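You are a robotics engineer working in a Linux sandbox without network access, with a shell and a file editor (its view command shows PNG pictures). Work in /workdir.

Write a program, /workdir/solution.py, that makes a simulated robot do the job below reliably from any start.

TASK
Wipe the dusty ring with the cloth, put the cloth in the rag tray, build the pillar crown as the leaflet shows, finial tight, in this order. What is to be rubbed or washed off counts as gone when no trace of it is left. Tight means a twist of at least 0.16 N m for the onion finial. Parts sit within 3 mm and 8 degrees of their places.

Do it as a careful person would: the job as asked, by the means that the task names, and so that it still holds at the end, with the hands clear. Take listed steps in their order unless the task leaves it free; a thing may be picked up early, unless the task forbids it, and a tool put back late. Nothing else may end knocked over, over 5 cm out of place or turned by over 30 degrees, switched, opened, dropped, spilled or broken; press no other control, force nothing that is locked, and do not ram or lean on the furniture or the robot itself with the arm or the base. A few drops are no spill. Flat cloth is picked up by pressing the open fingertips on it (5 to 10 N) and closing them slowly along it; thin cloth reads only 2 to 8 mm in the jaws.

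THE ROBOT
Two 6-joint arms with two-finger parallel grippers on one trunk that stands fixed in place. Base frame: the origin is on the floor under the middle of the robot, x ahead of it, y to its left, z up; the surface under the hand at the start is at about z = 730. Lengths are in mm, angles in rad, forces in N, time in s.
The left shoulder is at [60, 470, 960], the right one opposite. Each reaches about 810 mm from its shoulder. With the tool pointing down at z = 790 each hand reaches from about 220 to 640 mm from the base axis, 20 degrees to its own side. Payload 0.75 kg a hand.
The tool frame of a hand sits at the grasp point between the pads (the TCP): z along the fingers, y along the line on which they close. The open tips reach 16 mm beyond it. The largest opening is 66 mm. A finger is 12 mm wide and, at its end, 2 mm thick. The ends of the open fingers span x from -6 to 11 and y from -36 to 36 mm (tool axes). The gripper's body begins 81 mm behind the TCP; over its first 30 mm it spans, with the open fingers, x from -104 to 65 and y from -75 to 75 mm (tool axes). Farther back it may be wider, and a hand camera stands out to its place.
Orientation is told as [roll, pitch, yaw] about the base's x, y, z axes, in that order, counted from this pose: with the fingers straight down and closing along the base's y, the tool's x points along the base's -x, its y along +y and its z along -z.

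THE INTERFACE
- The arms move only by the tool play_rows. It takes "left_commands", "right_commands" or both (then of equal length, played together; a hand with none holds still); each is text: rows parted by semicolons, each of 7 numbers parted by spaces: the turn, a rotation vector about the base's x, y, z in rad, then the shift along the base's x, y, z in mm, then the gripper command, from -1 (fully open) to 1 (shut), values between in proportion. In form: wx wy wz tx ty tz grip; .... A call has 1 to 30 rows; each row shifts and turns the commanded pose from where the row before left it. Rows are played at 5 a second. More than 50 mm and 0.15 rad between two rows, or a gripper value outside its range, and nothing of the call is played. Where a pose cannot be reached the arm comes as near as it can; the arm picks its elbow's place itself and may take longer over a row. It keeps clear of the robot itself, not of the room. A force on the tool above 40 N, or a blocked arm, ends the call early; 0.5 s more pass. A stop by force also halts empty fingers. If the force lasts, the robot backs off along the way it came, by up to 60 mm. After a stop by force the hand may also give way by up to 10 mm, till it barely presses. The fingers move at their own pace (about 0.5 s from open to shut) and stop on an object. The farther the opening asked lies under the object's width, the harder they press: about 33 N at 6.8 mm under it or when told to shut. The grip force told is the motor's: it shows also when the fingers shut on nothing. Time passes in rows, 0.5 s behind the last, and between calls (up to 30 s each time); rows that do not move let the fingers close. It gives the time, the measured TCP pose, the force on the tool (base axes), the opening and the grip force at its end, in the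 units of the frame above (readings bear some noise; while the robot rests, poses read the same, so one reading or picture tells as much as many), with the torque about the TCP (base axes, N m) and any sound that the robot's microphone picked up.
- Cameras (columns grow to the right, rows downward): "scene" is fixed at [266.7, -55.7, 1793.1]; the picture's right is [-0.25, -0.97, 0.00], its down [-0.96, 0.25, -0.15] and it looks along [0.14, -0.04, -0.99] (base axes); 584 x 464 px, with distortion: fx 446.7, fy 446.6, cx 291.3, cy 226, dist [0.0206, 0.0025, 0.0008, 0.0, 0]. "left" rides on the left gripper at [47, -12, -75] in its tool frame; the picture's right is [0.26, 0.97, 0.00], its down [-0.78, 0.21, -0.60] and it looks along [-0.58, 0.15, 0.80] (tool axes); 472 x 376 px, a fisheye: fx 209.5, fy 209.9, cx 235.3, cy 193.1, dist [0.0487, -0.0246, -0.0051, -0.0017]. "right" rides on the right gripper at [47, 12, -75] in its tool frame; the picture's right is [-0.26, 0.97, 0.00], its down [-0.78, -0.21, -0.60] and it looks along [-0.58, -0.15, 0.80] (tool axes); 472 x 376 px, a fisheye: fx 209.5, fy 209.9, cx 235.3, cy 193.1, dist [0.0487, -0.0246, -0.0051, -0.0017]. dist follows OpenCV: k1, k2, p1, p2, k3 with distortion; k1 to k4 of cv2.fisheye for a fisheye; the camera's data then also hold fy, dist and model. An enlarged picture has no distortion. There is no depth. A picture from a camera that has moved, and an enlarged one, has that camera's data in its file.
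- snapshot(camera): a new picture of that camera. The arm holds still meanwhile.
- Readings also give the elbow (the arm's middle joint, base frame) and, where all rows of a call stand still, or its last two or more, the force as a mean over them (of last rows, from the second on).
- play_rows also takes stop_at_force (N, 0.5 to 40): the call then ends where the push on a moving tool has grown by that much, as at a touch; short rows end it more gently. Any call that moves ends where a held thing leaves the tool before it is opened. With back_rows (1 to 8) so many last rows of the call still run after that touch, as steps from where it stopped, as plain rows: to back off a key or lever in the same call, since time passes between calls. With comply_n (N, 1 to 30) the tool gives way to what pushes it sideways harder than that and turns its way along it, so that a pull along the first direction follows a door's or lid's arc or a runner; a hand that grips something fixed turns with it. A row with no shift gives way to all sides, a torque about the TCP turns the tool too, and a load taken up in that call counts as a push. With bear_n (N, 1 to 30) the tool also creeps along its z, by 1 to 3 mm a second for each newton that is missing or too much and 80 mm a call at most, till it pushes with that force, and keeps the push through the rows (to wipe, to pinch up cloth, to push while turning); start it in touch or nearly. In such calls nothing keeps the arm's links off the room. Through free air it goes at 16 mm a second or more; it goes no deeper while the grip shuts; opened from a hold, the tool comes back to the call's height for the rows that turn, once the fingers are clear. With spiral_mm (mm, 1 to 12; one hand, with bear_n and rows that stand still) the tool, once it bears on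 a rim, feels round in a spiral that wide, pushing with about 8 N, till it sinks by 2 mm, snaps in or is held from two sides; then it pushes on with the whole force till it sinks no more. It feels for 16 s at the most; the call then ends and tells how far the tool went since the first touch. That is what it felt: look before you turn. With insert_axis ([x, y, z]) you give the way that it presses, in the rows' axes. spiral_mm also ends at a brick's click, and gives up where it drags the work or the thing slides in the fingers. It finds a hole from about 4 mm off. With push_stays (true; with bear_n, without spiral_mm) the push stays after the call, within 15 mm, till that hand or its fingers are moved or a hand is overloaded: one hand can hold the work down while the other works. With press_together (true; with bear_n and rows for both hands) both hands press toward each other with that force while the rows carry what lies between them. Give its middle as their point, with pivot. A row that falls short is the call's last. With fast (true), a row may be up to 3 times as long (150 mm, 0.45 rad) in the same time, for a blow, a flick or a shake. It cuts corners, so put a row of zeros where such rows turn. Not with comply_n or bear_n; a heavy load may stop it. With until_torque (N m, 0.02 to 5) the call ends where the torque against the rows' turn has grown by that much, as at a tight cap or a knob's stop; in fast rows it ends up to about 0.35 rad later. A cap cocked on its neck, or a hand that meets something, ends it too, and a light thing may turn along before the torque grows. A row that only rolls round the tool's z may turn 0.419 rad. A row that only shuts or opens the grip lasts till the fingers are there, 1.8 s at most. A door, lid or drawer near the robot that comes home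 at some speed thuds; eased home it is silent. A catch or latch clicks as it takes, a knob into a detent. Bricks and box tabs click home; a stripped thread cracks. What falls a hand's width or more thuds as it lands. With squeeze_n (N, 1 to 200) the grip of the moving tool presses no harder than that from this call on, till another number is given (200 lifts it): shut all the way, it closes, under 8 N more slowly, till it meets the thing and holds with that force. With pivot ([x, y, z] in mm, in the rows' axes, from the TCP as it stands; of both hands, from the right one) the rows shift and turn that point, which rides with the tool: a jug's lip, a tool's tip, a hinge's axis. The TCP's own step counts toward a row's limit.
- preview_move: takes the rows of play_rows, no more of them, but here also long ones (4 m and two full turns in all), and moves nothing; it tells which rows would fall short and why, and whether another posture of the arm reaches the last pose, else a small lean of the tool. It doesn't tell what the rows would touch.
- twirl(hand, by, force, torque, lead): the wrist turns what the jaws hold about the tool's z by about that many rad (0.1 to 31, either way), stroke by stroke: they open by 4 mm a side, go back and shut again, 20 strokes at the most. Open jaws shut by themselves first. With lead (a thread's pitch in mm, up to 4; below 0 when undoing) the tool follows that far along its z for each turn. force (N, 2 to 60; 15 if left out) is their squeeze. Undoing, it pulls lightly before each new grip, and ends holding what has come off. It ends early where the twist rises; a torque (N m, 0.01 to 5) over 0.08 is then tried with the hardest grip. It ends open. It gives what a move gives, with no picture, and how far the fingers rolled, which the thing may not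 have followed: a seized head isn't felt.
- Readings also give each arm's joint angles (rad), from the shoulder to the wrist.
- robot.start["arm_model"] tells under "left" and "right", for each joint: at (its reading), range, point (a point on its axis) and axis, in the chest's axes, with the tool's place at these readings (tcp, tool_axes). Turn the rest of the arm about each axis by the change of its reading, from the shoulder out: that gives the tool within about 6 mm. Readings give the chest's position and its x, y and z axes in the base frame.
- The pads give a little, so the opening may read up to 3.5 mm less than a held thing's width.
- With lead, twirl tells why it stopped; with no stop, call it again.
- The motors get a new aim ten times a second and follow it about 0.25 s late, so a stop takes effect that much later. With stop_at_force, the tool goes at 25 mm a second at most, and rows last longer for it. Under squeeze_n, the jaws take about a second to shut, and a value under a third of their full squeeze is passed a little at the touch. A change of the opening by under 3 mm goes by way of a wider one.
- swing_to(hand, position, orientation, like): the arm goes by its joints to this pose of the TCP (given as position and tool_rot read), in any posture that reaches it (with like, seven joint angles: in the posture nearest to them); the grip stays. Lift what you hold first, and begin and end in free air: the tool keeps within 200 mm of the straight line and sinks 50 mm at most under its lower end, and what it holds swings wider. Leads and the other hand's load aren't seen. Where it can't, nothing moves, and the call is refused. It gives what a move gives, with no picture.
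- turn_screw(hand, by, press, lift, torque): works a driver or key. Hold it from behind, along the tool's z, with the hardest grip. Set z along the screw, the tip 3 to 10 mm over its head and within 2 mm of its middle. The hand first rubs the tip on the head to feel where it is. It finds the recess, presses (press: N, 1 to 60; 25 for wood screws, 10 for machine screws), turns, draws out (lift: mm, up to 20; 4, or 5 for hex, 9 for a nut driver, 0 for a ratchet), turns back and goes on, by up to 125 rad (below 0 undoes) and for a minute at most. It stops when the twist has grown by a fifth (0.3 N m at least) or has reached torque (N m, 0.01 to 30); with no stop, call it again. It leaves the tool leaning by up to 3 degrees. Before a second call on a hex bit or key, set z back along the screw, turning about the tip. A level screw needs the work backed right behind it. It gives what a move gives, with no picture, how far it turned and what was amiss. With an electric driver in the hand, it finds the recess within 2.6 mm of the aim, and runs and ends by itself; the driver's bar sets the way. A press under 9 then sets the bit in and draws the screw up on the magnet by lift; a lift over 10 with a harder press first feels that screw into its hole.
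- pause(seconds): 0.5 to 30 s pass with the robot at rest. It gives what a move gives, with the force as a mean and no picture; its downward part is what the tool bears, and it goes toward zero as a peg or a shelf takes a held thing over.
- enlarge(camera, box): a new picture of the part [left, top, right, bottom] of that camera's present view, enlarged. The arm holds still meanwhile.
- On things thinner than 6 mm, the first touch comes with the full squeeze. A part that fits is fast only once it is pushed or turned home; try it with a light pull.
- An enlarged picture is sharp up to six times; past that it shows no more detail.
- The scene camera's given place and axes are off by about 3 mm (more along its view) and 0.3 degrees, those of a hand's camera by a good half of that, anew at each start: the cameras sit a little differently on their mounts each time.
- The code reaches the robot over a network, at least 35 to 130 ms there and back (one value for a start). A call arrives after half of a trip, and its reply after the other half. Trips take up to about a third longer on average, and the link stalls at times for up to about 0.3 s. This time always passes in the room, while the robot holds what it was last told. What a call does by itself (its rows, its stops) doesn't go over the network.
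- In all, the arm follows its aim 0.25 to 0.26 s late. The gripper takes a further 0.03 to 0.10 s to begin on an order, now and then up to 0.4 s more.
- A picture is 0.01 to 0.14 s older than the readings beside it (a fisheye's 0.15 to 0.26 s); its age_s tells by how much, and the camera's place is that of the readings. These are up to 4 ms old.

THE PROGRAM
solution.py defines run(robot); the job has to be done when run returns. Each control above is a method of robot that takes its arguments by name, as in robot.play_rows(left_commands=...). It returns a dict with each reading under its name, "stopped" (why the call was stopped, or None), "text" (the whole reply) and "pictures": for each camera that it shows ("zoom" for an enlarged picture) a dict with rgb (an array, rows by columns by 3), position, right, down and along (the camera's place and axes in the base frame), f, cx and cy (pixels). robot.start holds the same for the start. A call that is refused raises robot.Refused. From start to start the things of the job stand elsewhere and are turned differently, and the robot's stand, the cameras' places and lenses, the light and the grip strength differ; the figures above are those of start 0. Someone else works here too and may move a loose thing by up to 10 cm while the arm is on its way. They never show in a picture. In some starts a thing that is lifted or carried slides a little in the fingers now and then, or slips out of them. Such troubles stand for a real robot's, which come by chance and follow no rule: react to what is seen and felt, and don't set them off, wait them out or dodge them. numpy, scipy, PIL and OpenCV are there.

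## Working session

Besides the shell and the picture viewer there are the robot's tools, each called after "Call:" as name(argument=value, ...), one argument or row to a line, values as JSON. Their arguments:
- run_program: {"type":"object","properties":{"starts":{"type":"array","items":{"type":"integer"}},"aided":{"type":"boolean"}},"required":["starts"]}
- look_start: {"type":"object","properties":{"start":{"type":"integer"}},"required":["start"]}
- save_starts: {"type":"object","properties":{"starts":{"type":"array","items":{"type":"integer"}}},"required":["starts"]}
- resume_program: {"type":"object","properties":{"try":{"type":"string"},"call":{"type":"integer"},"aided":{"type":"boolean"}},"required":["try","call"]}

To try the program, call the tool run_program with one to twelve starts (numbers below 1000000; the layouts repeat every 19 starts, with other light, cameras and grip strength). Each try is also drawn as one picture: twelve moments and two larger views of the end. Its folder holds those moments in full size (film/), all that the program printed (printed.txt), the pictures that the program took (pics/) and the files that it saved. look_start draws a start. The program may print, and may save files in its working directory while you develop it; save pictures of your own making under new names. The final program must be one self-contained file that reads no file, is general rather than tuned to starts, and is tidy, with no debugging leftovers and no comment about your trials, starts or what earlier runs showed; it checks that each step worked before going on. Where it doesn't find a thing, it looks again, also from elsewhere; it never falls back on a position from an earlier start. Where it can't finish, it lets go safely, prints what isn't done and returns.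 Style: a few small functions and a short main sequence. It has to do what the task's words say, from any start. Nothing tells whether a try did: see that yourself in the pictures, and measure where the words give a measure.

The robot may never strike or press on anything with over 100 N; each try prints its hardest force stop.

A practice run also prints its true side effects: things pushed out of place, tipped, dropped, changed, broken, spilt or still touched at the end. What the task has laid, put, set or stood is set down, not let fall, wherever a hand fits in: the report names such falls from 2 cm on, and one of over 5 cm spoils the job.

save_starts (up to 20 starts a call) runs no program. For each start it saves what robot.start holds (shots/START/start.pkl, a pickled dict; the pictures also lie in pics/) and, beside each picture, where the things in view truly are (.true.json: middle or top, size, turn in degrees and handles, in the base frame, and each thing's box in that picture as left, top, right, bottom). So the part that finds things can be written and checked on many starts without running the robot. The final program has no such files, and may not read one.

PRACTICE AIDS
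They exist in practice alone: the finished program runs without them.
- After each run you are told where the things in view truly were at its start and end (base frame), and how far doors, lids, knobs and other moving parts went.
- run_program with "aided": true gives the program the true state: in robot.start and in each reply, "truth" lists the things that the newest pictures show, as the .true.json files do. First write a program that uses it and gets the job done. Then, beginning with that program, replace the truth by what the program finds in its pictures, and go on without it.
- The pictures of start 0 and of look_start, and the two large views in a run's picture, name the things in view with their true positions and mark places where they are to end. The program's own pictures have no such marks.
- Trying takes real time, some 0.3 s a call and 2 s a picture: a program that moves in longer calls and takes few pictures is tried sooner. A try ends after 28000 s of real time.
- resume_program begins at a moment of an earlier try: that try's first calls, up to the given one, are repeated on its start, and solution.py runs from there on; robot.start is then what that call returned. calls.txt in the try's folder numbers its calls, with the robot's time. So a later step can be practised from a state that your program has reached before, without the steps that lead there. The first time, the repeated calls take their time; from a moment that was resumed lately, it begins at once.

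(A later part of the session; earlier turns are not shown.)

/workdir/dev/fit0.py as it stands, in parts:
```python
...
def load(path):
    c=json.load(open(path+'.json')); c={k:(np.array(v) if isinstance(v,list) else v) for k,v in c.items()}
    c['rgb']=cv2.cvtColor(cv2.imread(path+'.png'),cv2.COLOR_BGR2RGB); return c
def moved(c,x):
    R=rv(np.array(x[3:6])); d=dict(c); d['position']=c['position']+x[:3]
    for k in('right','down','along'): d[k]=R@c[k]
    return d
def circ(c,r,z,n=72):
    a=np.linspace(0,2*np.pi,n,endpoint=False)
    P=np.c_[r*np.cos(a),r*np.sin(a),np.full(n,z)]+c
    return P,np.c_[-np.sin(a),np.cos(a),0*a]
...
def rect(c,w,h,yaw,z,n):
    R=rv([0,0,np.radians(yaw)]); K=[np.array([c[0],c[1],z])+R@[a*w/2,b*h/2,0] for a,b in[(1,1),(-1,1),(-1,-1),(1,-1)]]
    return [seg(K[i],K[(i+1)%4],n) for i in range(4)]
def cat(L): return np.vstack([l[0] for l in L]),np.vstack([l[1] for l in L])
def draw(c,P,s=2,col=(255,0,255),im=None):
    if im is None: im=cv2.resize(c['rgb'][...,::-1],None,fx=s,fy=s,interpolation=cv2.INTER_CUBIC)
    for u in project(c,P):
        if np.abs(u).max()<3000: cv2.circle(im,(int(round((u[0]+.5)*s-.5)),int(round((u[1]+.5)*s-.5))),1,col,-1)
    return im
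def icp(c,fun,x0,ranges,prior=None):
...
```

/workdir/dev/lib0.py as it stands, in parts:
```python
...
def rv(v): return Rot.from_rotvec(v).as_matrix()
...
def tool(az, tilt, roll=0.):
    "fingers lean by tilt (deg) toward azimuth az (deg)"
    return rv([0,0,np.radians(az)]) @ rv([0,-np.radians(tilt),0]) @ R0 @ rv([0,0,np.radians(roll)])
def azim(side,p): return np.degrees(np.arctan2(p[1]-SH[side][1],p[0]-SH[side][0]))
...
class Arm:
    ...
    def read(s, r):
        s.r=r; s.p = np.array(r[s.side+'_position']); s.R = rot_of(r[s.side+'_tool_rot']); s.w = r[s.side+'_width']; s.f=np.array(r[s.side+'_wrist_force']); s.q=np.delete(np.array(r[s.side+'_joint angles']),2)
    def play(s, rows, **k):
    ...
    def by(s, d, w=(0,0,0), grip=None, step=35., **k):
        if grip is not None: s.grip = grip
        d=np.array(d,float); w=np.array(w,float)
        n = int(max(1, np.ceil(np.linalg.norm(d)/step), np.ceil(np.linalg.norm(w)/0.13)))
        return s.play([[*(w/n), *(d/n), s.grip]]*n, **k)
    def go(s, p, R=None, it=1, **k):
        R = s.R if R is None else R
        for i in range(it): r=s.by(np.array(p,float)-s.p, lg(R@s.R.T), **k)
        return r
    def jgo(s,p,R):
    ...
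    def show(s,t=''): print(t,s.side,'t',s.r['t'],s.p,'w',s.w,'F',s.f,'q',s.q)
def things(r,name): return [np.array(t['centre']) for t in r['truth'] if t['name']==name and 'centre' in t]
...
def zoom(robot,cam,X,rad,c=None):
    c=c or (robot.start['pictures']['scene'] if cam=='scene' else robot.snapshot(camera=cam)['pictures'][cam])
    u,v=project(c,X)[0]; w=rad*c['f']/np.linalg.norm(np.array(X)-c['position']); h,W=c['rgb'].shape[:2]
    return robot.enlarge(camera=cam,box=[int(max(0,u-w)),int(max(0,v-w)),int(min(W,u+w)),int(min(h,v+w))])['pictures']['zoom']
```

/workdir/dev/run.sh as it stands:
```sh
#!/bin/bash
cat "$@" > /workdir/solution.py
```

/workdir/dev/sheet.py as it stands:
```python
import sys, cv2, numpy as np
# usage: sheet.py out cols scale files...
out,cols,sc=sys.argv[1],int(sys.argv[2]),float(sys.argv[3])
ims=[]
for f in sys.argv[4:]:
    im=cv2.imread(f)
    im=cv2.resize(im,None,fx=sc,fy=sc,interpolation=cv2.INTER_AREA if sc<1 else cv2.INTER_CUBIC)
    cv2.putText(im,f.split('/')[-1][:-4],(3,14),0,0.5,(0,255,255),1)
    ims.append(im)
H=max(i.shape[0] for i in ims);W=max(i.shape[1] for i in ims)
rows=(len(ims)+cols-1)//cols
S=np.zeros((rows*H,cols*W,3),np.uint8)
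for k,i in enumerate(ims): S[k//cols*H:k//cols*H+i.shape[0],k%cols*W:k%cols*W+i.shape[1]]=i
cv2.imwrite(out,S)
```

View /tmp/s.png

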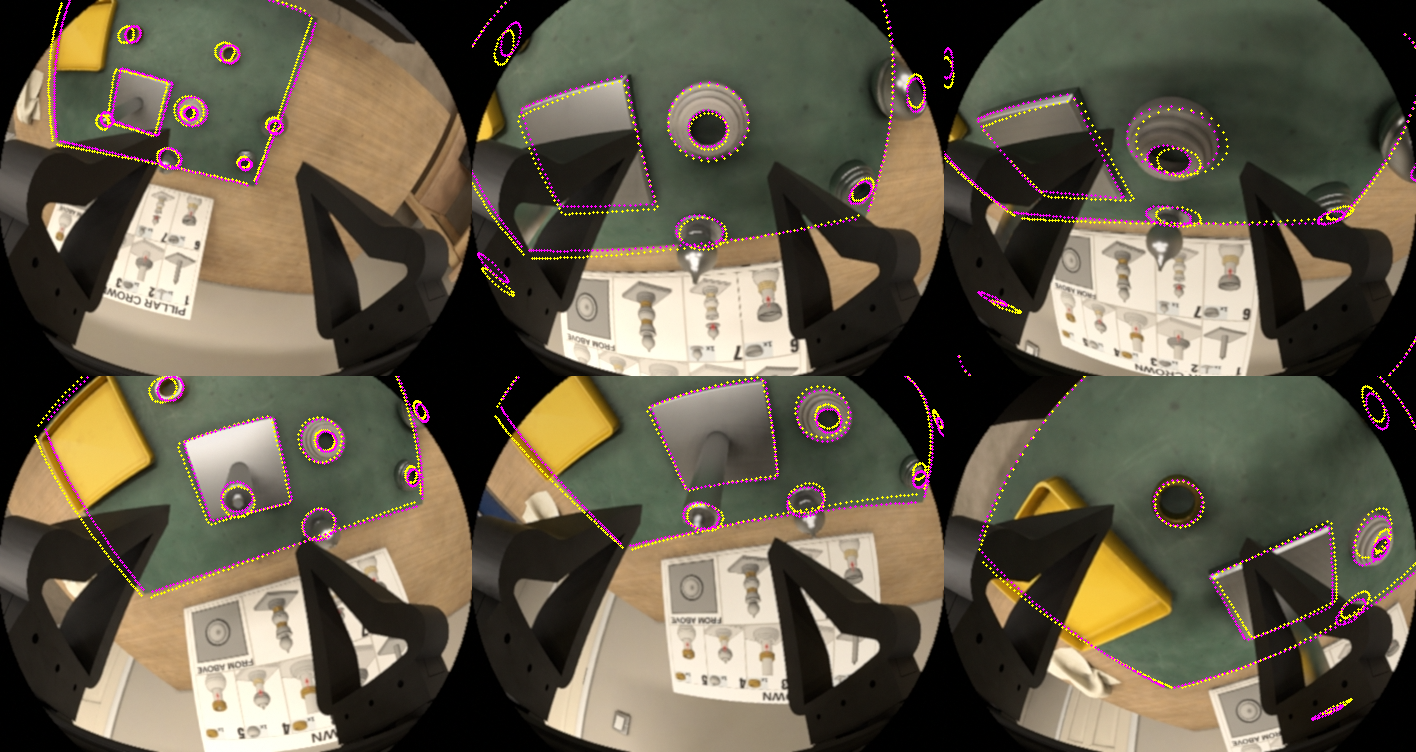

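```bash
cd /workdir; cat >> dev/fit0.py <<'E'
def truth_at(s):
    t={}
    for c in ['scene','left','right']:
        for th in json.load(open(f'shots/{s}/pics/000_{c}.true.json'))['things']:
            if 'centre' in th: t[(th['name'],tuple(th['centre']))]=th
    return list(t.values())
def world(T):
    L=[]
    for t in T:
        c=[*t['centre'][:2],0]; n=t['name']
        if t.get('tilt',0)>3: continue
        if n=='green job board': L+=rect(c,560,400,t['yaw'],742,60)
        if n=='pillar plate': L+=rect(c,120,120,t['yaw'],750,20)+[circ(c,12,877,20)]
        if n=='rag tray': L+=rect(c,160,160,t['yaw'],767,15)
        for m,r,z in[('dusty ring',13.2,766),('dusty ring',30,752),('brass band',17.5,756),('bright ring',13.3,766),('ribbed globe',13.5,786),('onion finial',26.5,744)]:
            if n==m: L.append(circ(c,r,z,30))
    return cat(L)
E
cat > /tmp/a.py <<'E'
exec(open('dev/fit0.py').read())
for s in range(19):
    P,T=world(truth_at(s)); o=[]
    for cam in['left','right','scene']:
        c=load(f'shots/{s}/pics/000_{cam}')
        x,e,f=icp(c,lambda x:(moved(c,x),P,T),np.zeros(6),[16,14,12,10,8,6,4,3,2,2] if cam!='scene' else [5,4,3,2,2],prior=np.array([.02,.02,.02,2,2,2]))
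        o.append('%s %s %.2f'%(np.round(x[:3]).astype(int),np.round(np.degrees(x[3:]),1),f))
    print(s,' | '.join(o))
E
python3 /tmp/a.py
```

```text
0 [ 5 11 10] [-2.3  5.5  2.4] 0.80 | [13  9  8] [-2.8 -0.  -5. ] 0.71 | [ 4 -6  7] [ 0.2  0.8 -0. ] 0.90
1 [62 26  0] [-4.9  6.3 -5.2] 0.60 | [-4  0  2] [3.9 1.  1.5] 0.60 | [  2   0 -14] [ 0.5  0.1 -0.1] 0.91
2 [ 0 -1  2] [0.7 0.7 2.8] 0.69 | [32  7 13] [-1.3  4.   4.6] 0.50 | [ 1 -3  4] [-0.1  0.3 -0. ] 0.93
3 [0 0 0] [-0. -0.  0.] 0.08 | [30  4  5] [ 3.   3.6 -0.3] 0.63 | [40  6 22] [-0.2  2.1 -0.3] 0.98
4 [-2  0 -1] [ 3.2 -0.1 -2.4] 0.58 | [ 9 -8 10] [1.8 4.7 0.4] 0.69 | [ 9  6 12] [-0.2  1.  -0.1] 0.94
5 [-3 -6  1] [-0.4 -3.1 -1. ] 0.82 | [ 8 -2  5] [1.2 2.8 1.1] 0.74 | [ 6 -6  0] [-0.1  0.3  0.3] 0.92
6 [ 3 -4 -1] [ 2.  -2.5  1.5] 0.80 | [25 -4 10] [-0.5  2.4  3.6] 0.62 | [  1 -15  -6] [ 0.8  0.1 -0. ] 0.88
7 [385 232 172] [ -0.1  20.  -23.7] 0.28 | [ 8 -2  6] [1.2 2.4 2.7] 0.67 | [7 2 8] [0.1 0.4 0.1] 0.98
8 [ 2 -1  3] [2.4 1.2 1.3] 0.70 | [-1  5  2] [ 1.1 -1.  -1.4] 0.65 | [12  2 -5] [-0.2  0.4  0.2] 0.90
9 [-1 -3  3] [-0.4 -0.4  2.3] 0.65 | [-41  42   1] [-4.4 -6.  -3.8] 0.57 | [ 7  5 -4] [-0.5  0.3  0.3] 0.85
10 [-4  3  9] [-0.1 -1.2 -0.7] 0.71 | [ 2 -1 -3] [-2.7 -1.2  0.8] 0.63 | [ 9  4 -9] [-0.1 -0.   0. ] 0.90
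11 [-6 -3  1] [ 2.2 -2.8 -0.4] 0.68 | [-3  5  2] [ 2.8 -1.1 -2.8] 0.78 | [  0 -12  -5] [0.3 0.1 0.1] 0.91
12 [ 8 -1 -1] [-1.4  3.2  2.7] 0.70 | [ 0  2 -3] [-1.  -1.8  1.4] 0.70 | [ 1 -6  0] [0.2 0.7 0. ] 0.91
13 [4 2 0] [ 4.  -0.8 -0.6] 0.73 | [-3 -1  4] [-1.4 -0.2  2.5] 0.67 | [ 3 -6 -1] [ 0.5  0.2 -0.1] 0.88
14 [4 3 4] [-1.6  0.8  1.1] 0.79 | [ 8  2 14] [-0.4  3.8 -0.6] 0.57 | [ 8  1 -1] [-0.1 -0.1 -0. ] 0.91
15 [6 0 7] [-0.2 -1.5 -0.8] 0.84 | [11  1  6] [ 0.1 -1.2  0.6] 0.74 | [ 0  0 -2] [-0.1 -0.1  0.1] 0.85
16 [-2 -2 12] [-2.   1.1  2. ] 0.78 | [-5  4 -1] [ 0.1 -2.4 -0.3] 0.75 | [ 0 -5  3] [ 0.1 -0.2  0.3] 0.93
17 [0 0 7] [1.  0.8 0.3] 0.73 | [-4  0  4] [ 1.1 -1.1  1.2] 0.77 | [ 0 -3  0] [ 0.  -0.1  0.1] 0.90
18 [1 0 3] [ 1.   0.5 -0.8] 0.78 | [-1  0  3] [-1.1 -1.   2.8] 0.74 | [ 1 -3 -6] [ 0.4  0.  -0.1] 0.93
```

```bash
cd /workdir; cat > /tmp/b.py <<'E'
exec(open('dev/fit0.py').read())
d='runs/006_start14/pics/'
L=rect([413,160],560,400,-90,742,60)+rect([473,144],120,120,83,750,20)
for c,r,z in[((470,262),13.2,766),((470,262),30,752),((333,110),17,758),((342,305),17,758),((549,397),13.3,766),((447,425),13.5,786),((592,229),26.5,744),((473,144),12,877)]:
    L.append(circ([*c,0],r,z,30))
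P,T=cat(L)
# unwrap each zoom onto the vertical plane through the part axis facing the camera, and radial top profile
def side(n,zn,c0,R,H):
    c=load(d+n+'_left'); x,e,f=icp(c,lambda x:(moved(c,x),P,T),np.zeros(6),[12,10,8,6,4,3,2,2],prior=np.array([.02,.02,.02,2,2,2]))
    return moved(load(d+zn+'_zoom'),x)
cams={k:side(k[0],k[1],0,0,0) for k in[('007','008'),('011','012'),('018','019'),('023','024'),('029','030'),('034','035'),('041','042'),('048','049'),('052','053')]}
pickle.dump(cams,open('/tmp/cams.pkl','wb'))
E
python3 /tmp/b.py; cat > /tmp/c.py <<'E'
exec(open('dev/fit0.py').read())
cams=list(pickle.load(open('/tmp/cams.pkl','rb')).values())
M={'dusty':((470,262),[(13,24),(20,23.5),(23.5,19),(27,15),(30,10.5),(30,0)],[0,1]),
'pillar':((473,144),[(12.5,135),(10.5,137),(4,149),(4,137),(12.5,10)],[2,3]),
'band':((333,110),[(13,15),(14,16),(18,13.5),(18,2.5),(13,0)],[4,5]),
'globe':((447,425),[(13,43),(14.5,44),(27,22),(13,0)],[6]),
'bright':((549,397),[(13,23.5),(19,23.5),(22,18.5),(25,13),(25,0)],[7,8])}
ims=[]
for k,(c,C,ids) in M.items():
    for i in ids:
        P,T=cat([circ([*c,742],r,z,60) for r,z in C]); P0,T0=cat([circ([*c,742],r,z,60) for r,z in C[:2]])
        x,e,f=icp(cams[i],lambda x:(moved(cams[i],[*x,0,0,0]),P0,T0),np.zeros(3),[12,8,5,3],prior=np.array([.3,.3,3.]))
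        print(k,x,e,f)
        ims.append(draw(moved(cams[i],[*x,0,0,0]),P,1.5)[80:630,80:630])
cv2.imwrite('/tmp/s.png',np.vstack([np.hstack(ims[i:i+3]) for i in(0,3,6)]))
E
python3 /tmp/c.py
```

```text
dusty [ 2.37 -1.19 -8.52] 0.2693774218502457 0.7416666666666667
dusty [ 0.42 -0.86  2.08] 0.21721681477562693 0.775
pillar [-3.91  1.36  8.74] 0.5900077573131906 0.7916666666666666
pillar [ 0.9  -0.28 -0.45] 0.4619702763042473 0.9666666666666667
band [-0.14  0.56 -0.44] 0.2548058694939324 0.9666666666666667
band [ 0.18 -0.62  1.22] 0.3014078139538049 0.9583333333333334
globe [-1.29 -0.13 -0.36] 0.6506627932655674 0.9583333333333334
bright [-0.43 -0.07 -1.27] 0.4616214872758087 0.925
bright [ 0.56  0.07 -0.23] 0.5591120124418674 0.95
```

View /tmp/s.png

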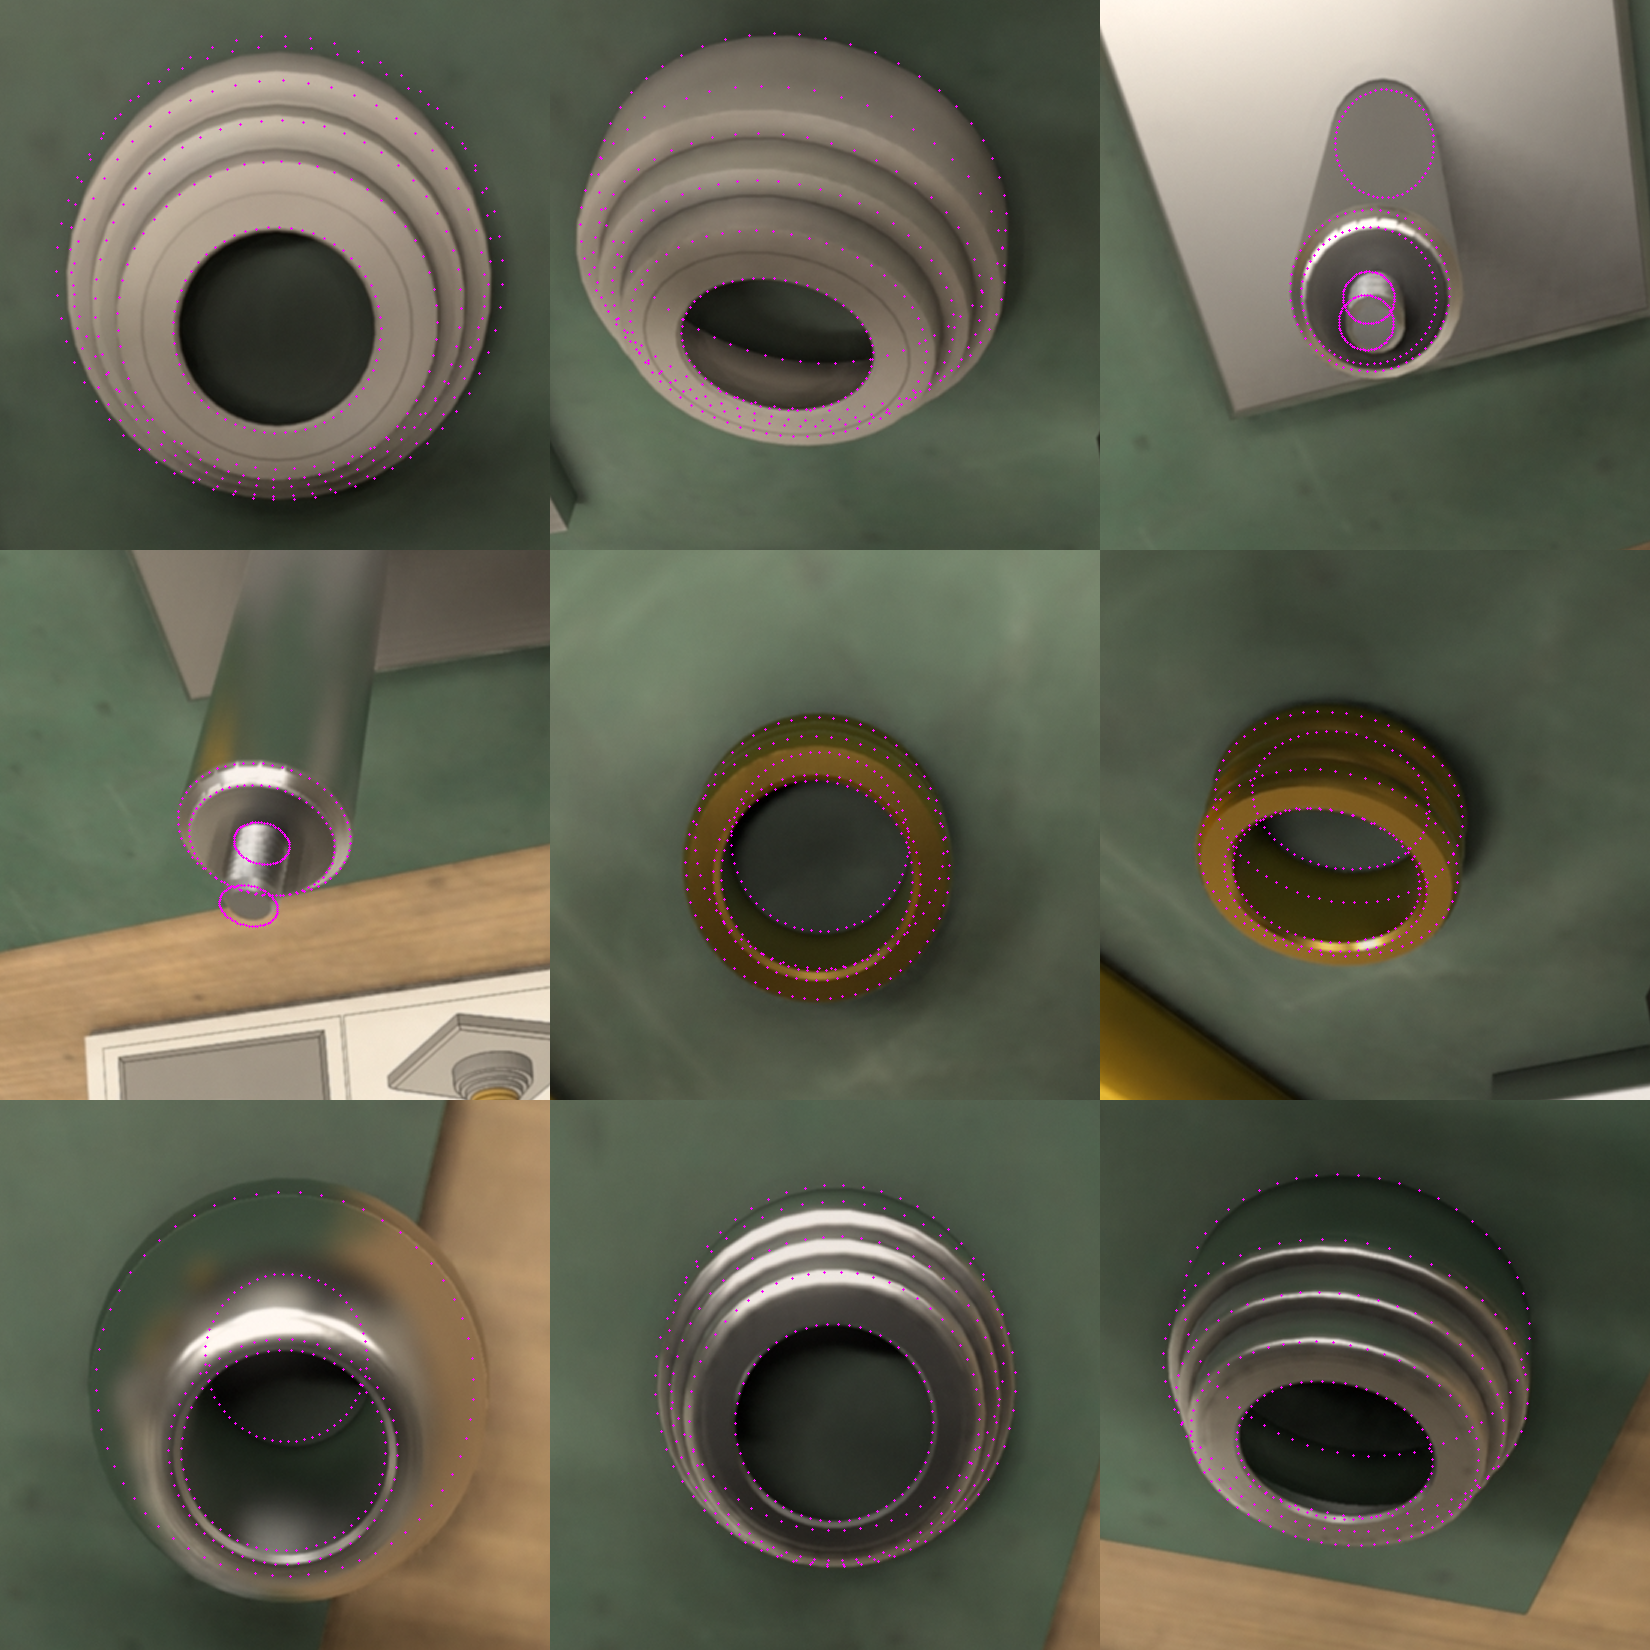

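```bash
cd /workdir
python3 - <<'E'
s=open('dev/fit0.py').read().split('\n',1)[1]
s=s[:s.index('def truth_at')]+s[s.index('def world'):]
open('dev/fit1.py','w').write(s)
E
cat > dev/e2.py <<'E'
def calib(robot,A,T):
    c=robot.snapshot(camera=A.side)['pictures'][A.side]; P,Tn=world(T)
    x,e,f=icp(c,lambda x:(moved(c,x),P,Tn),np.zeros(6),[16,14,12,10,8,6,4,3,2,2],prior=np.array([.05,.05,.05,2,2,2]))
    dR=rv(x[3:]); dp=c['position']+x[:3]+dR@(A.p-c['position'])-A.p
    print('calib',A.side,dp,np.degrees(x[3:]),e,f)
    return dp,dR
def run(robot):
    L=Arm(robot,'left'); A=Arm(robot,'right'); T=robot.start['truth']
    ring=things(robot.start,'dusty ring')[0]; cl=things(robot.start,'cloth')[0]
    R1=tool(azim('right',ring),0)
    A.jgo([ring[0],ring[1],900],R1); A.go([ring[0],ring[1],820],R1,it=2)
    dp,dR=calib(robot,A,T)
    A.by([0,0,150])
    L.jgo([ring[0]-40,ring[1]+200,900],tool(-80,20)); L.show()
    zoom(robot,'left',ring,45); zoom(robot,'scene',ring,45)
    R=tool(azim('right',cl),0)
    A.jgo([cl[0],cl[1],950],R); A.go([cl[0],cl[1],760],R); A.show()
    r=A.play([[0,0,0,0,0,0,-1]]*8,bear_n=6); A.show('bear')
    r=A.play([[0,0,0,0,0,0,g] for g in np.linspace(-1,1,8)],bear_n=6); A.grip=1; A.show('shut')
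    A.by([0,0,230]); A.show()
    A.jgo([ring[0],ring[1],920],R1); A.show()
    A.go(np.array([ring[0],ring[1],830])-dp,dR.T@R1,it=2); A.show()
    A.go(np.array([ring[0],ring[1],795])-dp,dR.T@R1,it=1); A.show()
    A.play([[0,0,0,0,0,0,1]]*10,bear_n=4); A.show('bear')
    zoom(robot,'left',[ring[0],ring[1],770],90)
    A.play([[0,0,s*.3,0,0,0,1] for s in [1]*4+[-1]*8+[1]*8+[-1]*4],bear_n=4); A.show('rub')
    zoom(robot,'left',[ring[0],ring[1],770],90)
    A.by([0,0,150]); A.by([0,-150,0])
    zoom(robot,'left',ring,45); zoom(robot,'scene',ring,45)
E
dev/run.sh dev/lib0.py dev/fit1.py dev/e2.py
```

```text
(no output)
```

Call:
run_program(
  starts=[7],
  aided=true,
)

```text
start 7: the program crashed; ended at 0 s after 0 calls; force stops 0; side effects: none; picture: runs/007_start7/film.png
truly, at the start (base frame, mm): cloth middle [552.0, -411.0, 741.0]; dusty ring middle [436.0, 12.0, 754.0], turned 29.0 degrees; rag tray top [383.0, -180.0, 746.0], turned -90.0 degrees; pillar plate middle [554.0, -110.0, 816.0], turned -98.0 degrees; brass band middle [348.0, 161.0, 750.0], turned 152.0 degrees; ribbed globe middle [611.0, 95.0, 764.0], turned -55.0 degrees; brass band middle [457.0, 119.0, 750.0], turned 143.0 degrees; bright ring middle [546.0, 224.0, 754.0], turned -122.0 degrees; onion finial middle [349.0, -46.0, 775.0], turned 5.0 degrees; rag tray middle [383.0, -180.0, 754.0], turned -90.0 degrees; green job board middle [463.0, 10.0, 736.0], turned -90.0 degrees
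truly, at the end (base frame, mm): cloth middle [552.0, -411.0, 741.0]; dusty ring middle [436.0, 12.0, 754.0], turned 29.0 degrees; rag tray top [383.0, -180.0, 746.0], turned -90.0 degrees; pillar plate middle [554.0, -110.0, 816.0], turned -98.0 degrees; brass band middle [348.0, 161.0, 750.0], turned 152.0 degrees; ribbed globe middle [611.0, 95.0, 764.0], turned -55.0 degrees; brass band middle [457.0, 119.0, 750.0], turned 143.0 degrees; bright ring middle [546.0, 224.0, 754.0], turned -122.0 degrees; onion finial middle [349.0, -46.0, 775.0], turned 5.0 degrees; rag tray middle [383.0, -180.0, 754.0], turned -90.0 degrees; green job board middle [463.0, 10.0, 736.0], turned -90.0 degrees
Traceback (most recent call last):
  File "solution.py", line 143, in run
    A.jgo([ring[0],ring[1],900],R1); A.go([ring[0],ring[1],820],R1,it=2)
    ~~~~~^^^^^^^^^^^^^^^^^^^^^^^^^^
  File "solution.py", line 60, in jgo
    P=[fk(s.side,q0+(q1-q0)*t) for t in np.linspace(0,1,n+1)]
                     ~~^~~
TypeError: unsupported operand type(s) for -: 'NoneType' and 'float'
```

```bash
cd /workdir; d=$(ls -d runs/* | tail -1); python3 dev/sheet.py /tmp/s.png 3 0.9 $(ls $d/pics/*zoom.png)
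```

```text
ls: cannot access 'runs/007_start7/pics/*zoom.png': No such file or directory
Traceback (most recent call last):
  File "/workdir/dev/sheet.py", line 10, in <module>
    H=max(i.shape[0] for i in ims);W=max(i.shape[1] for i in ims)
ValueError: max() iterable argument is empty
```

View /tmp/s.png

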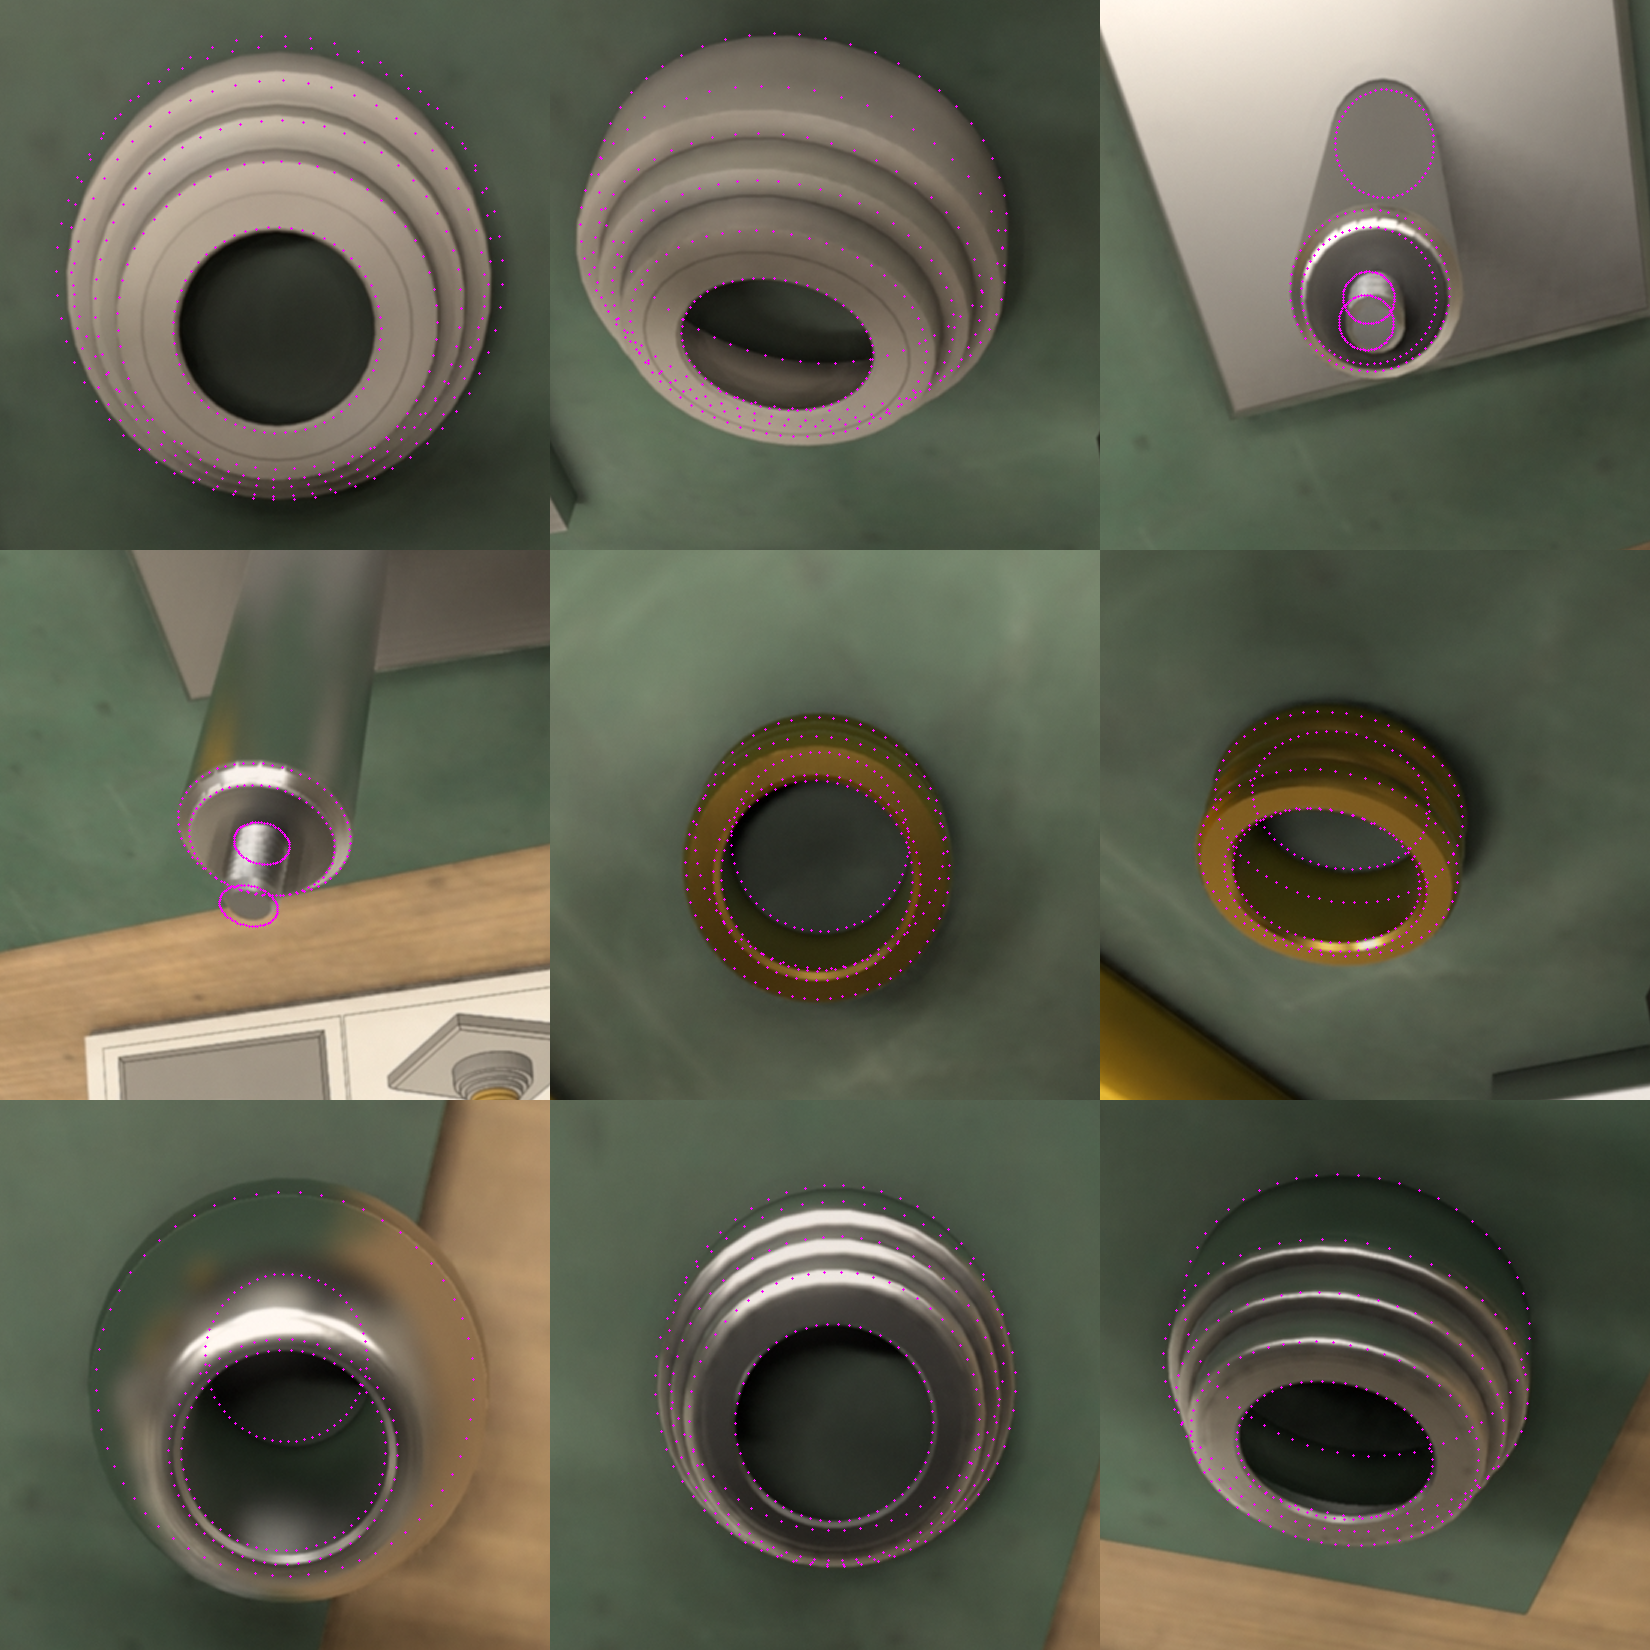

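Call:
run_program(
  starts=[11],
  aided=true,
)

```text
start 11: the program crashed; ended at 4 s after 4 calls; force stops 0; side effects: none; picture: runs/008_start11/film.png
truly, at the start (base frame, mm): cloth middle [552.0, -411.0, 741.0]; dusty ring middle [384.0, -21.0, 754.0], turned -133.0 degrees; rag tray top [376.0, -164.0, 746.0], turned -91.0 degrees; pillar plate middle [558.0, -24.0, 816.0], turned -148.0 degrees; brass band middle [337.0, 74.0, 750.0], turned -104.0 degrees; ribbed globe middle [576.0, 222.0, 764.0], turned -166.0 degrees; brass band middle [449.0, 279.0, 750.0], turned 101.0 degrees; bright ring middle [453.0, 111.0, 754.0], turned -78.0 degrees; onion finial middle [621.0, -220.0, 775.0], turned 100.0 degrees; rag tray middle [376.0, -164.0, 754.0], turned -91.0 degrees; green job board middle [460.0, 25.0, 736.0], turned -91.0 degrees
truly, at the end (base frame, mm): cloth middle [552.0, -411.0, 741.0]; dusty ring middle [384.0, -21.0, 754.0], turned -133.0 degrees; rag tray top [376.0, -164.0, 746.0], turned -91.0 degrees; pillar plate middle [558.0, -24.0, 816.0], turned -148.0 degrees; brass band middle [337.0, 74.0, 750.0], turned -104.0 degrees; ribbed globe middle [576.0, 222.0, 764.0], turned -166.0 degrees; brass band middle [449.0, 279.0, 750.0], turned 101.0 degrees; bright ring middle [453.0, 111.0, 754.0], turned -78.0 degrees; onion finial middle [621.0, -220.0, 775.0], turned 100.0 degrees; green job board middle [460.0, 25.0, 736.0], turned -91.0 degrees; rag tray middle [376.0, -164.0, 754.0], turned -91.0 degrees; leaflet middle [810.0, 7.0, 863.0], turned -89.0 degrees
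Traceback (most recent call last):
  File "solution.py", line 144, in run
    dp,dR=calib(robot,A,T)
          ~~~~~^^^^^^^^^^^
  File "solution.py", line 134, in calib
    c=robot.snapshot(camera=A.side)['pictures'][A.side]; P,Tn=world(T)
                                                              ~~~~~^^^
  File "solution.py", line 125, in world
    c=[*t['centre'][:2],0]; n=t['name']
        ~^^^^^^^^^^
KeyError: 'centre'
```

```bash
cd /workdir; d=$(ls -d runs/* | tail -1); rm /tmp/s.png; python3 dev/sheet.py /tmp/s.png 3 0.8 $(ls $d/pics/*zoom.png)
```

```text
ls: cannot access 'runs/008_start11/pics/*zoom.png': No such file or directory
Traceback (most recent call last):
  File "/workdir/dev/sheet.py", line 10, in <module>
    H=max(i.shape[0] for i in ims);W=max(i.shape[1] for i in ims)
ValueError: max() iterable argument is empty
```

View /tmp/s.png

```text
The path /tmp/s.png does not exist. Please provide a valid path.
```

```bash
cd /workdir; sed -i "s/T=robot.start\['truth'\]/T=[t for t in robot.start['truth'] if 'centre' in t]/; s/^    R1=tool(azim('right',ring),0)/    L.jgo([330,250,1000],tool(-40,0)); R1=tool(azim('right',ring),0)/" dev/e2.py; dev/run.sh dev/lib0.py dev/fit1.py dev/e2.py
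```

```text
(no output)
```

Call:
run_program(
  starts=[11],
  aided=true,
)

```text
start 11: the program ran to its end; ended at 49 s after 30 calls; force stops 0; side effects: crown rag is still touched; picture: runs/009_start11/film.png
truly, at the start (base frame, mm): cloth middle [552.0, -411.0, 741.0]; dusty ring middle [384.0, -21.0, 754.0], turned -133.0 degrees; rag tray top [376.0, -164.0, 746.0], turned -91.0 degrees; pillar plate middle [558.0, -24.0, 816.0], turned -148.0 degrees; brass band middle [337.0, 74.0, 750.0], turned -104.0 degrees; ribbed globe middle [576.0, 222.0, 764.0], turned -166.0 degrees; brass band middle [449.0, 279.0, 750.0], turned 101.0 degrees; bright ring middle [453.0, 111.0, 754.0], turned -78.0 degrees; onion finial middle [621.0, -220.0, 775.0], turned 100.0 degrees; rag tray middle [376.0, -164.0, 754.0], turned -91.0 degrees; green job board middle [460.0, 25.0, 736.0], turned -91.0 degrees
truly, at the end (base frame, mm): cloth middle [387.0, -172.0, 877.0]; dusty ring middle [379.0, -34.0, 754.0], turned -163.0 degrees; rag tray top [376.0, -164.0, 746.0], turned -91.0 degrees; pillar plate middle [558.0, -24.0, 816.0], turned -148.0 degrees; brass band middle [337.0, 74.0, 750.0], turned -104.0 degrees; ribbed globe middle [576.0, 222.0, 764.0], turned -166.0 degrees; brass band middle [449.0, 279.0, 750.0], turned 101.0 degrees; bright ring middle [453.0, 111.0, 754.0], turned -78.0 degrees; onion finial middle [621.0, -220.0, 775.0], turned 100.0 degrees; rag tray middle [376.0, -164.0, 754.0], turned -91.0 degrees; green job board middle [460.0, 25.0, 736.0], turned -91.0 degrees
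calib right [-5.01  8.61  2.67] [ 2.85 -0.65 -2.95] 0.2475153122370003 0.6131147540983607
 left t 10.2 [343.4 182.6 910.1] w 66.2 F [ 1.1 -2.1  7. ] q [ 0.67  0.1   2.02  0.36  0.77 -0.96]
 right t 15.1 [ 551.1 -412.4  780.3] w 65.9 F [3.7 1.2 4.1] q [ 0.12  0.7   1.47 -0.    0.93 -0.  ]
bear right t 17.2 [ 550.1 -413.2  754.5] w 65.9 F [-2.8 -0.5  5.5] q [ 0.12  0.76  1.47  0.    0.88 -0.  ]
shut right t 29.4 [ 554.1 -413.9  747.3] w 2.4 F [-3.3 -0.9 12. ] q [ 0.11  0.78  1.46  0.    0.85 -0.  ]
 right t 31.3 [ 550.7 -414.1  949.4] w 2.4 F [-0.8  0.5 -8.2] q [ 0.11  0.51  1.21  0.    1.43 -0.  ]
 right t 34.3 [386.4 -24.3 938.1] w 2.4 F [-17.1 -22.6  -6.1] q [ 0.94  0.74  0.85  0.    1.52 -0.  ]
 right t 36.5 [387.3 -29.  824.9] w 2.4 F [4.7 6.9 5.1] q [ 0.94  0.88  0.96 -0.02  1.35 -0.05]
 right t 37.3 [389.2 -29.4 794.8] w 2.4 F [0.3 2.4 5.6] q [ 0.94  0.93  0.97 -0.03  1.29 -0.05]
bear right t 39.9 [390.  -28.3 781.2] w 2.4 F [2.5 5.9 8.8] q [ 0.94  0.95  0.98 -0.02  1.25 -0.05]
rub right t 45.3 [390.8 -29.8 770.2] w 2.4 F [ -9.7 -14.3  11.2] q [ 0.94  0.96  1.   -0.02  1.21 -0.08]
```

```bash
cd /workdir; d=$(ls -d runs/* | tail -1); python3 dev/sheet.py /tmp/s.png 3 0.8 $(ls $d/pics/*zoom.png)
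```

```text
(no output)
```

View /tmp/s.png

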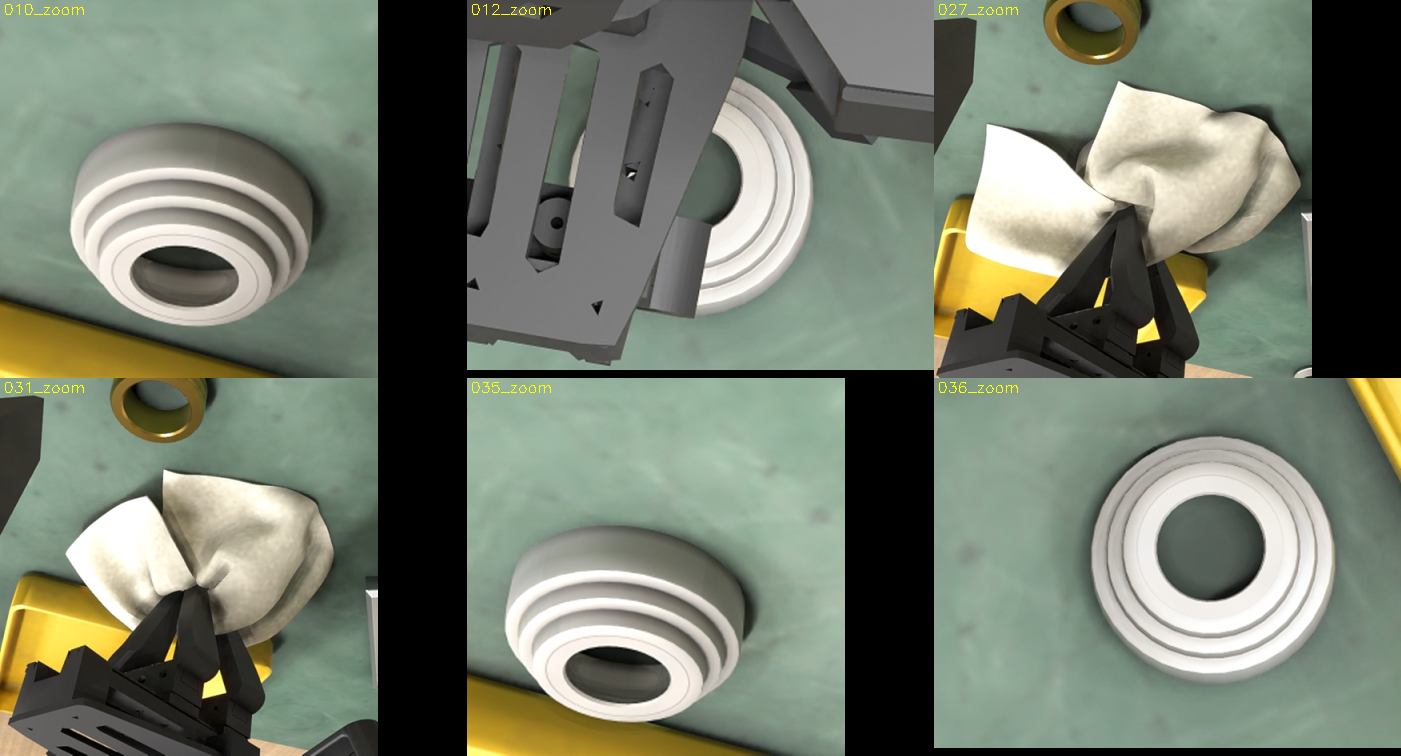

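```bash
cd /workdir; cat runs/009_start11/calls.txt | tr '\n' ';'; cat > /tmp/a.py <<'E'
import cv2, numpy as np
d='runs/009_start11/pics/'
a=cv2.imread(d+'010_zoom.png');b=cv2.imread(d+'035_zoom.png')
A=a[140:420,75:405];B=b[165:445,35:365]
for y in range(20,130,10): print(y,A[y-2:y+2,155:175].mean((0,1)).round(),B[y-2:y+2,155:175].mean((0,1)).round())
cv2.imwrite('/tmp/s.png',cv2.resize(np.hstack([A,B]),None,fx=1.8,fy=1.8,interpolation=cv2.INTER_CUBIC))
E
python3 /tmp/a.py
```

```text
1 1.8 s play_rows;2 4.0 s play_rows;3 5.2 s play_rows;4 6.0 s play_rows;5 6.1 s snapshot;6 8.0 s play_rows;7 10.2 s play_rows;8 10.2 s snapshot;9 10.2 s enlarge;10 10.3 s enlarge;11 13.3 s play_rows;12 15.1 s play_rows;13 17.2 s play_rows;14 29.4 s play_rows;15 31.3 s play_rows;16 34.3 s play_rows;17 35.7 s play_rows;18 36.5 s play_rows;19 37.3 s play_rows;20 39.9 s play_rows;21 39.9 s snapshot;22 40.0 s enlarge;23 45.3 s play_rows;24 45.4 s snapshot;25 45.4 s enlarge;26 47.1 s play_rows;27 48.7 s play_rows;28 48.7 s snapshot;29 48.8 s enlarge;30 48.8 s enlarge;20 [83. 92. 91.] [ 95. 105.  95.]
30 [ 99. 111. 109.] [ 99. 110. 106.]
40 [ 99. 111. 110.] [106. 119. 115.]
50 [105. 117. 117.] [106. 120. 116.]
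60 [126. 138. 139.] [117. 129. 127.]
70 [175. 185. 189.] [137. 148. 148.]
80 [209. 217. 224.] [247. 249. 249.]
90 [101. 109. 113.] [173. 178. 184.]
100 [136. 147. 152.] [126. 134. 139.]
110 [228. 239. 243.] [163. 172. 175.]
120 [144. 151. 156.] [229. 234. 240.]
```

View /tmp/s.png

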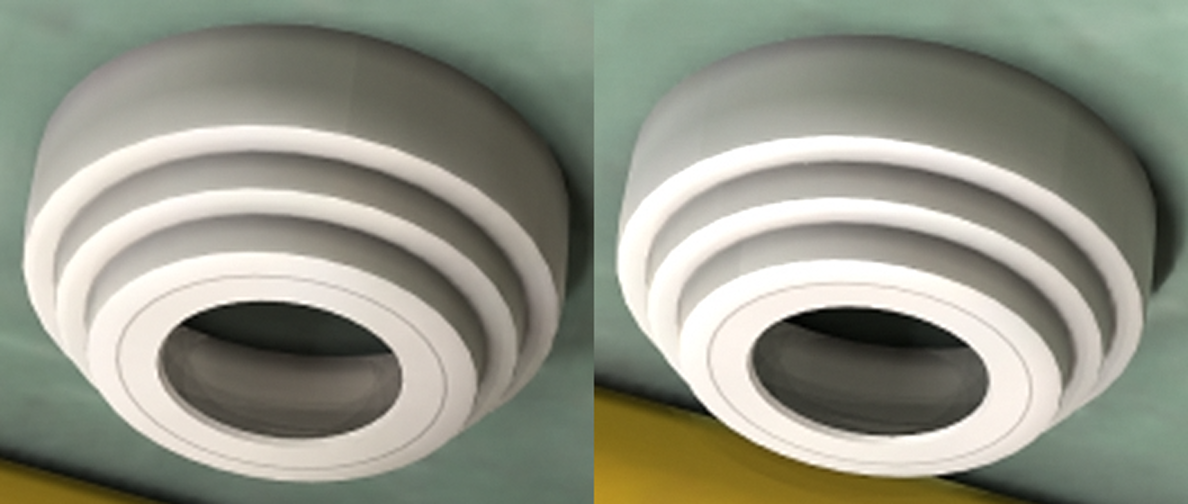

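```bash
cd /workdir; cat > dev/e4.py <<'E'
def run(robot):
    L=Arm(robot,'left'); A=Arm(robot,'right'); ring=np.array([379,-34,754.])
    for i in range(3): A.play([[0,0,s*.4,0,0,0,1] for s in [1]*3+[-1]*6+[1]*6+[-1]*6+[1]*6+[-1]*3],bear_n=4); A.show('rub')
    A.by([0,0,150]); A.by([0,-150,0])
    zoom(robot,'left',ring,45)
    r=robot.enlarge(camera='left',box=[150,30,330,200])
E
dev/run.sh dev/lib0.py dev/fit1.py dev/e4.py
```

```text
(no output)
```

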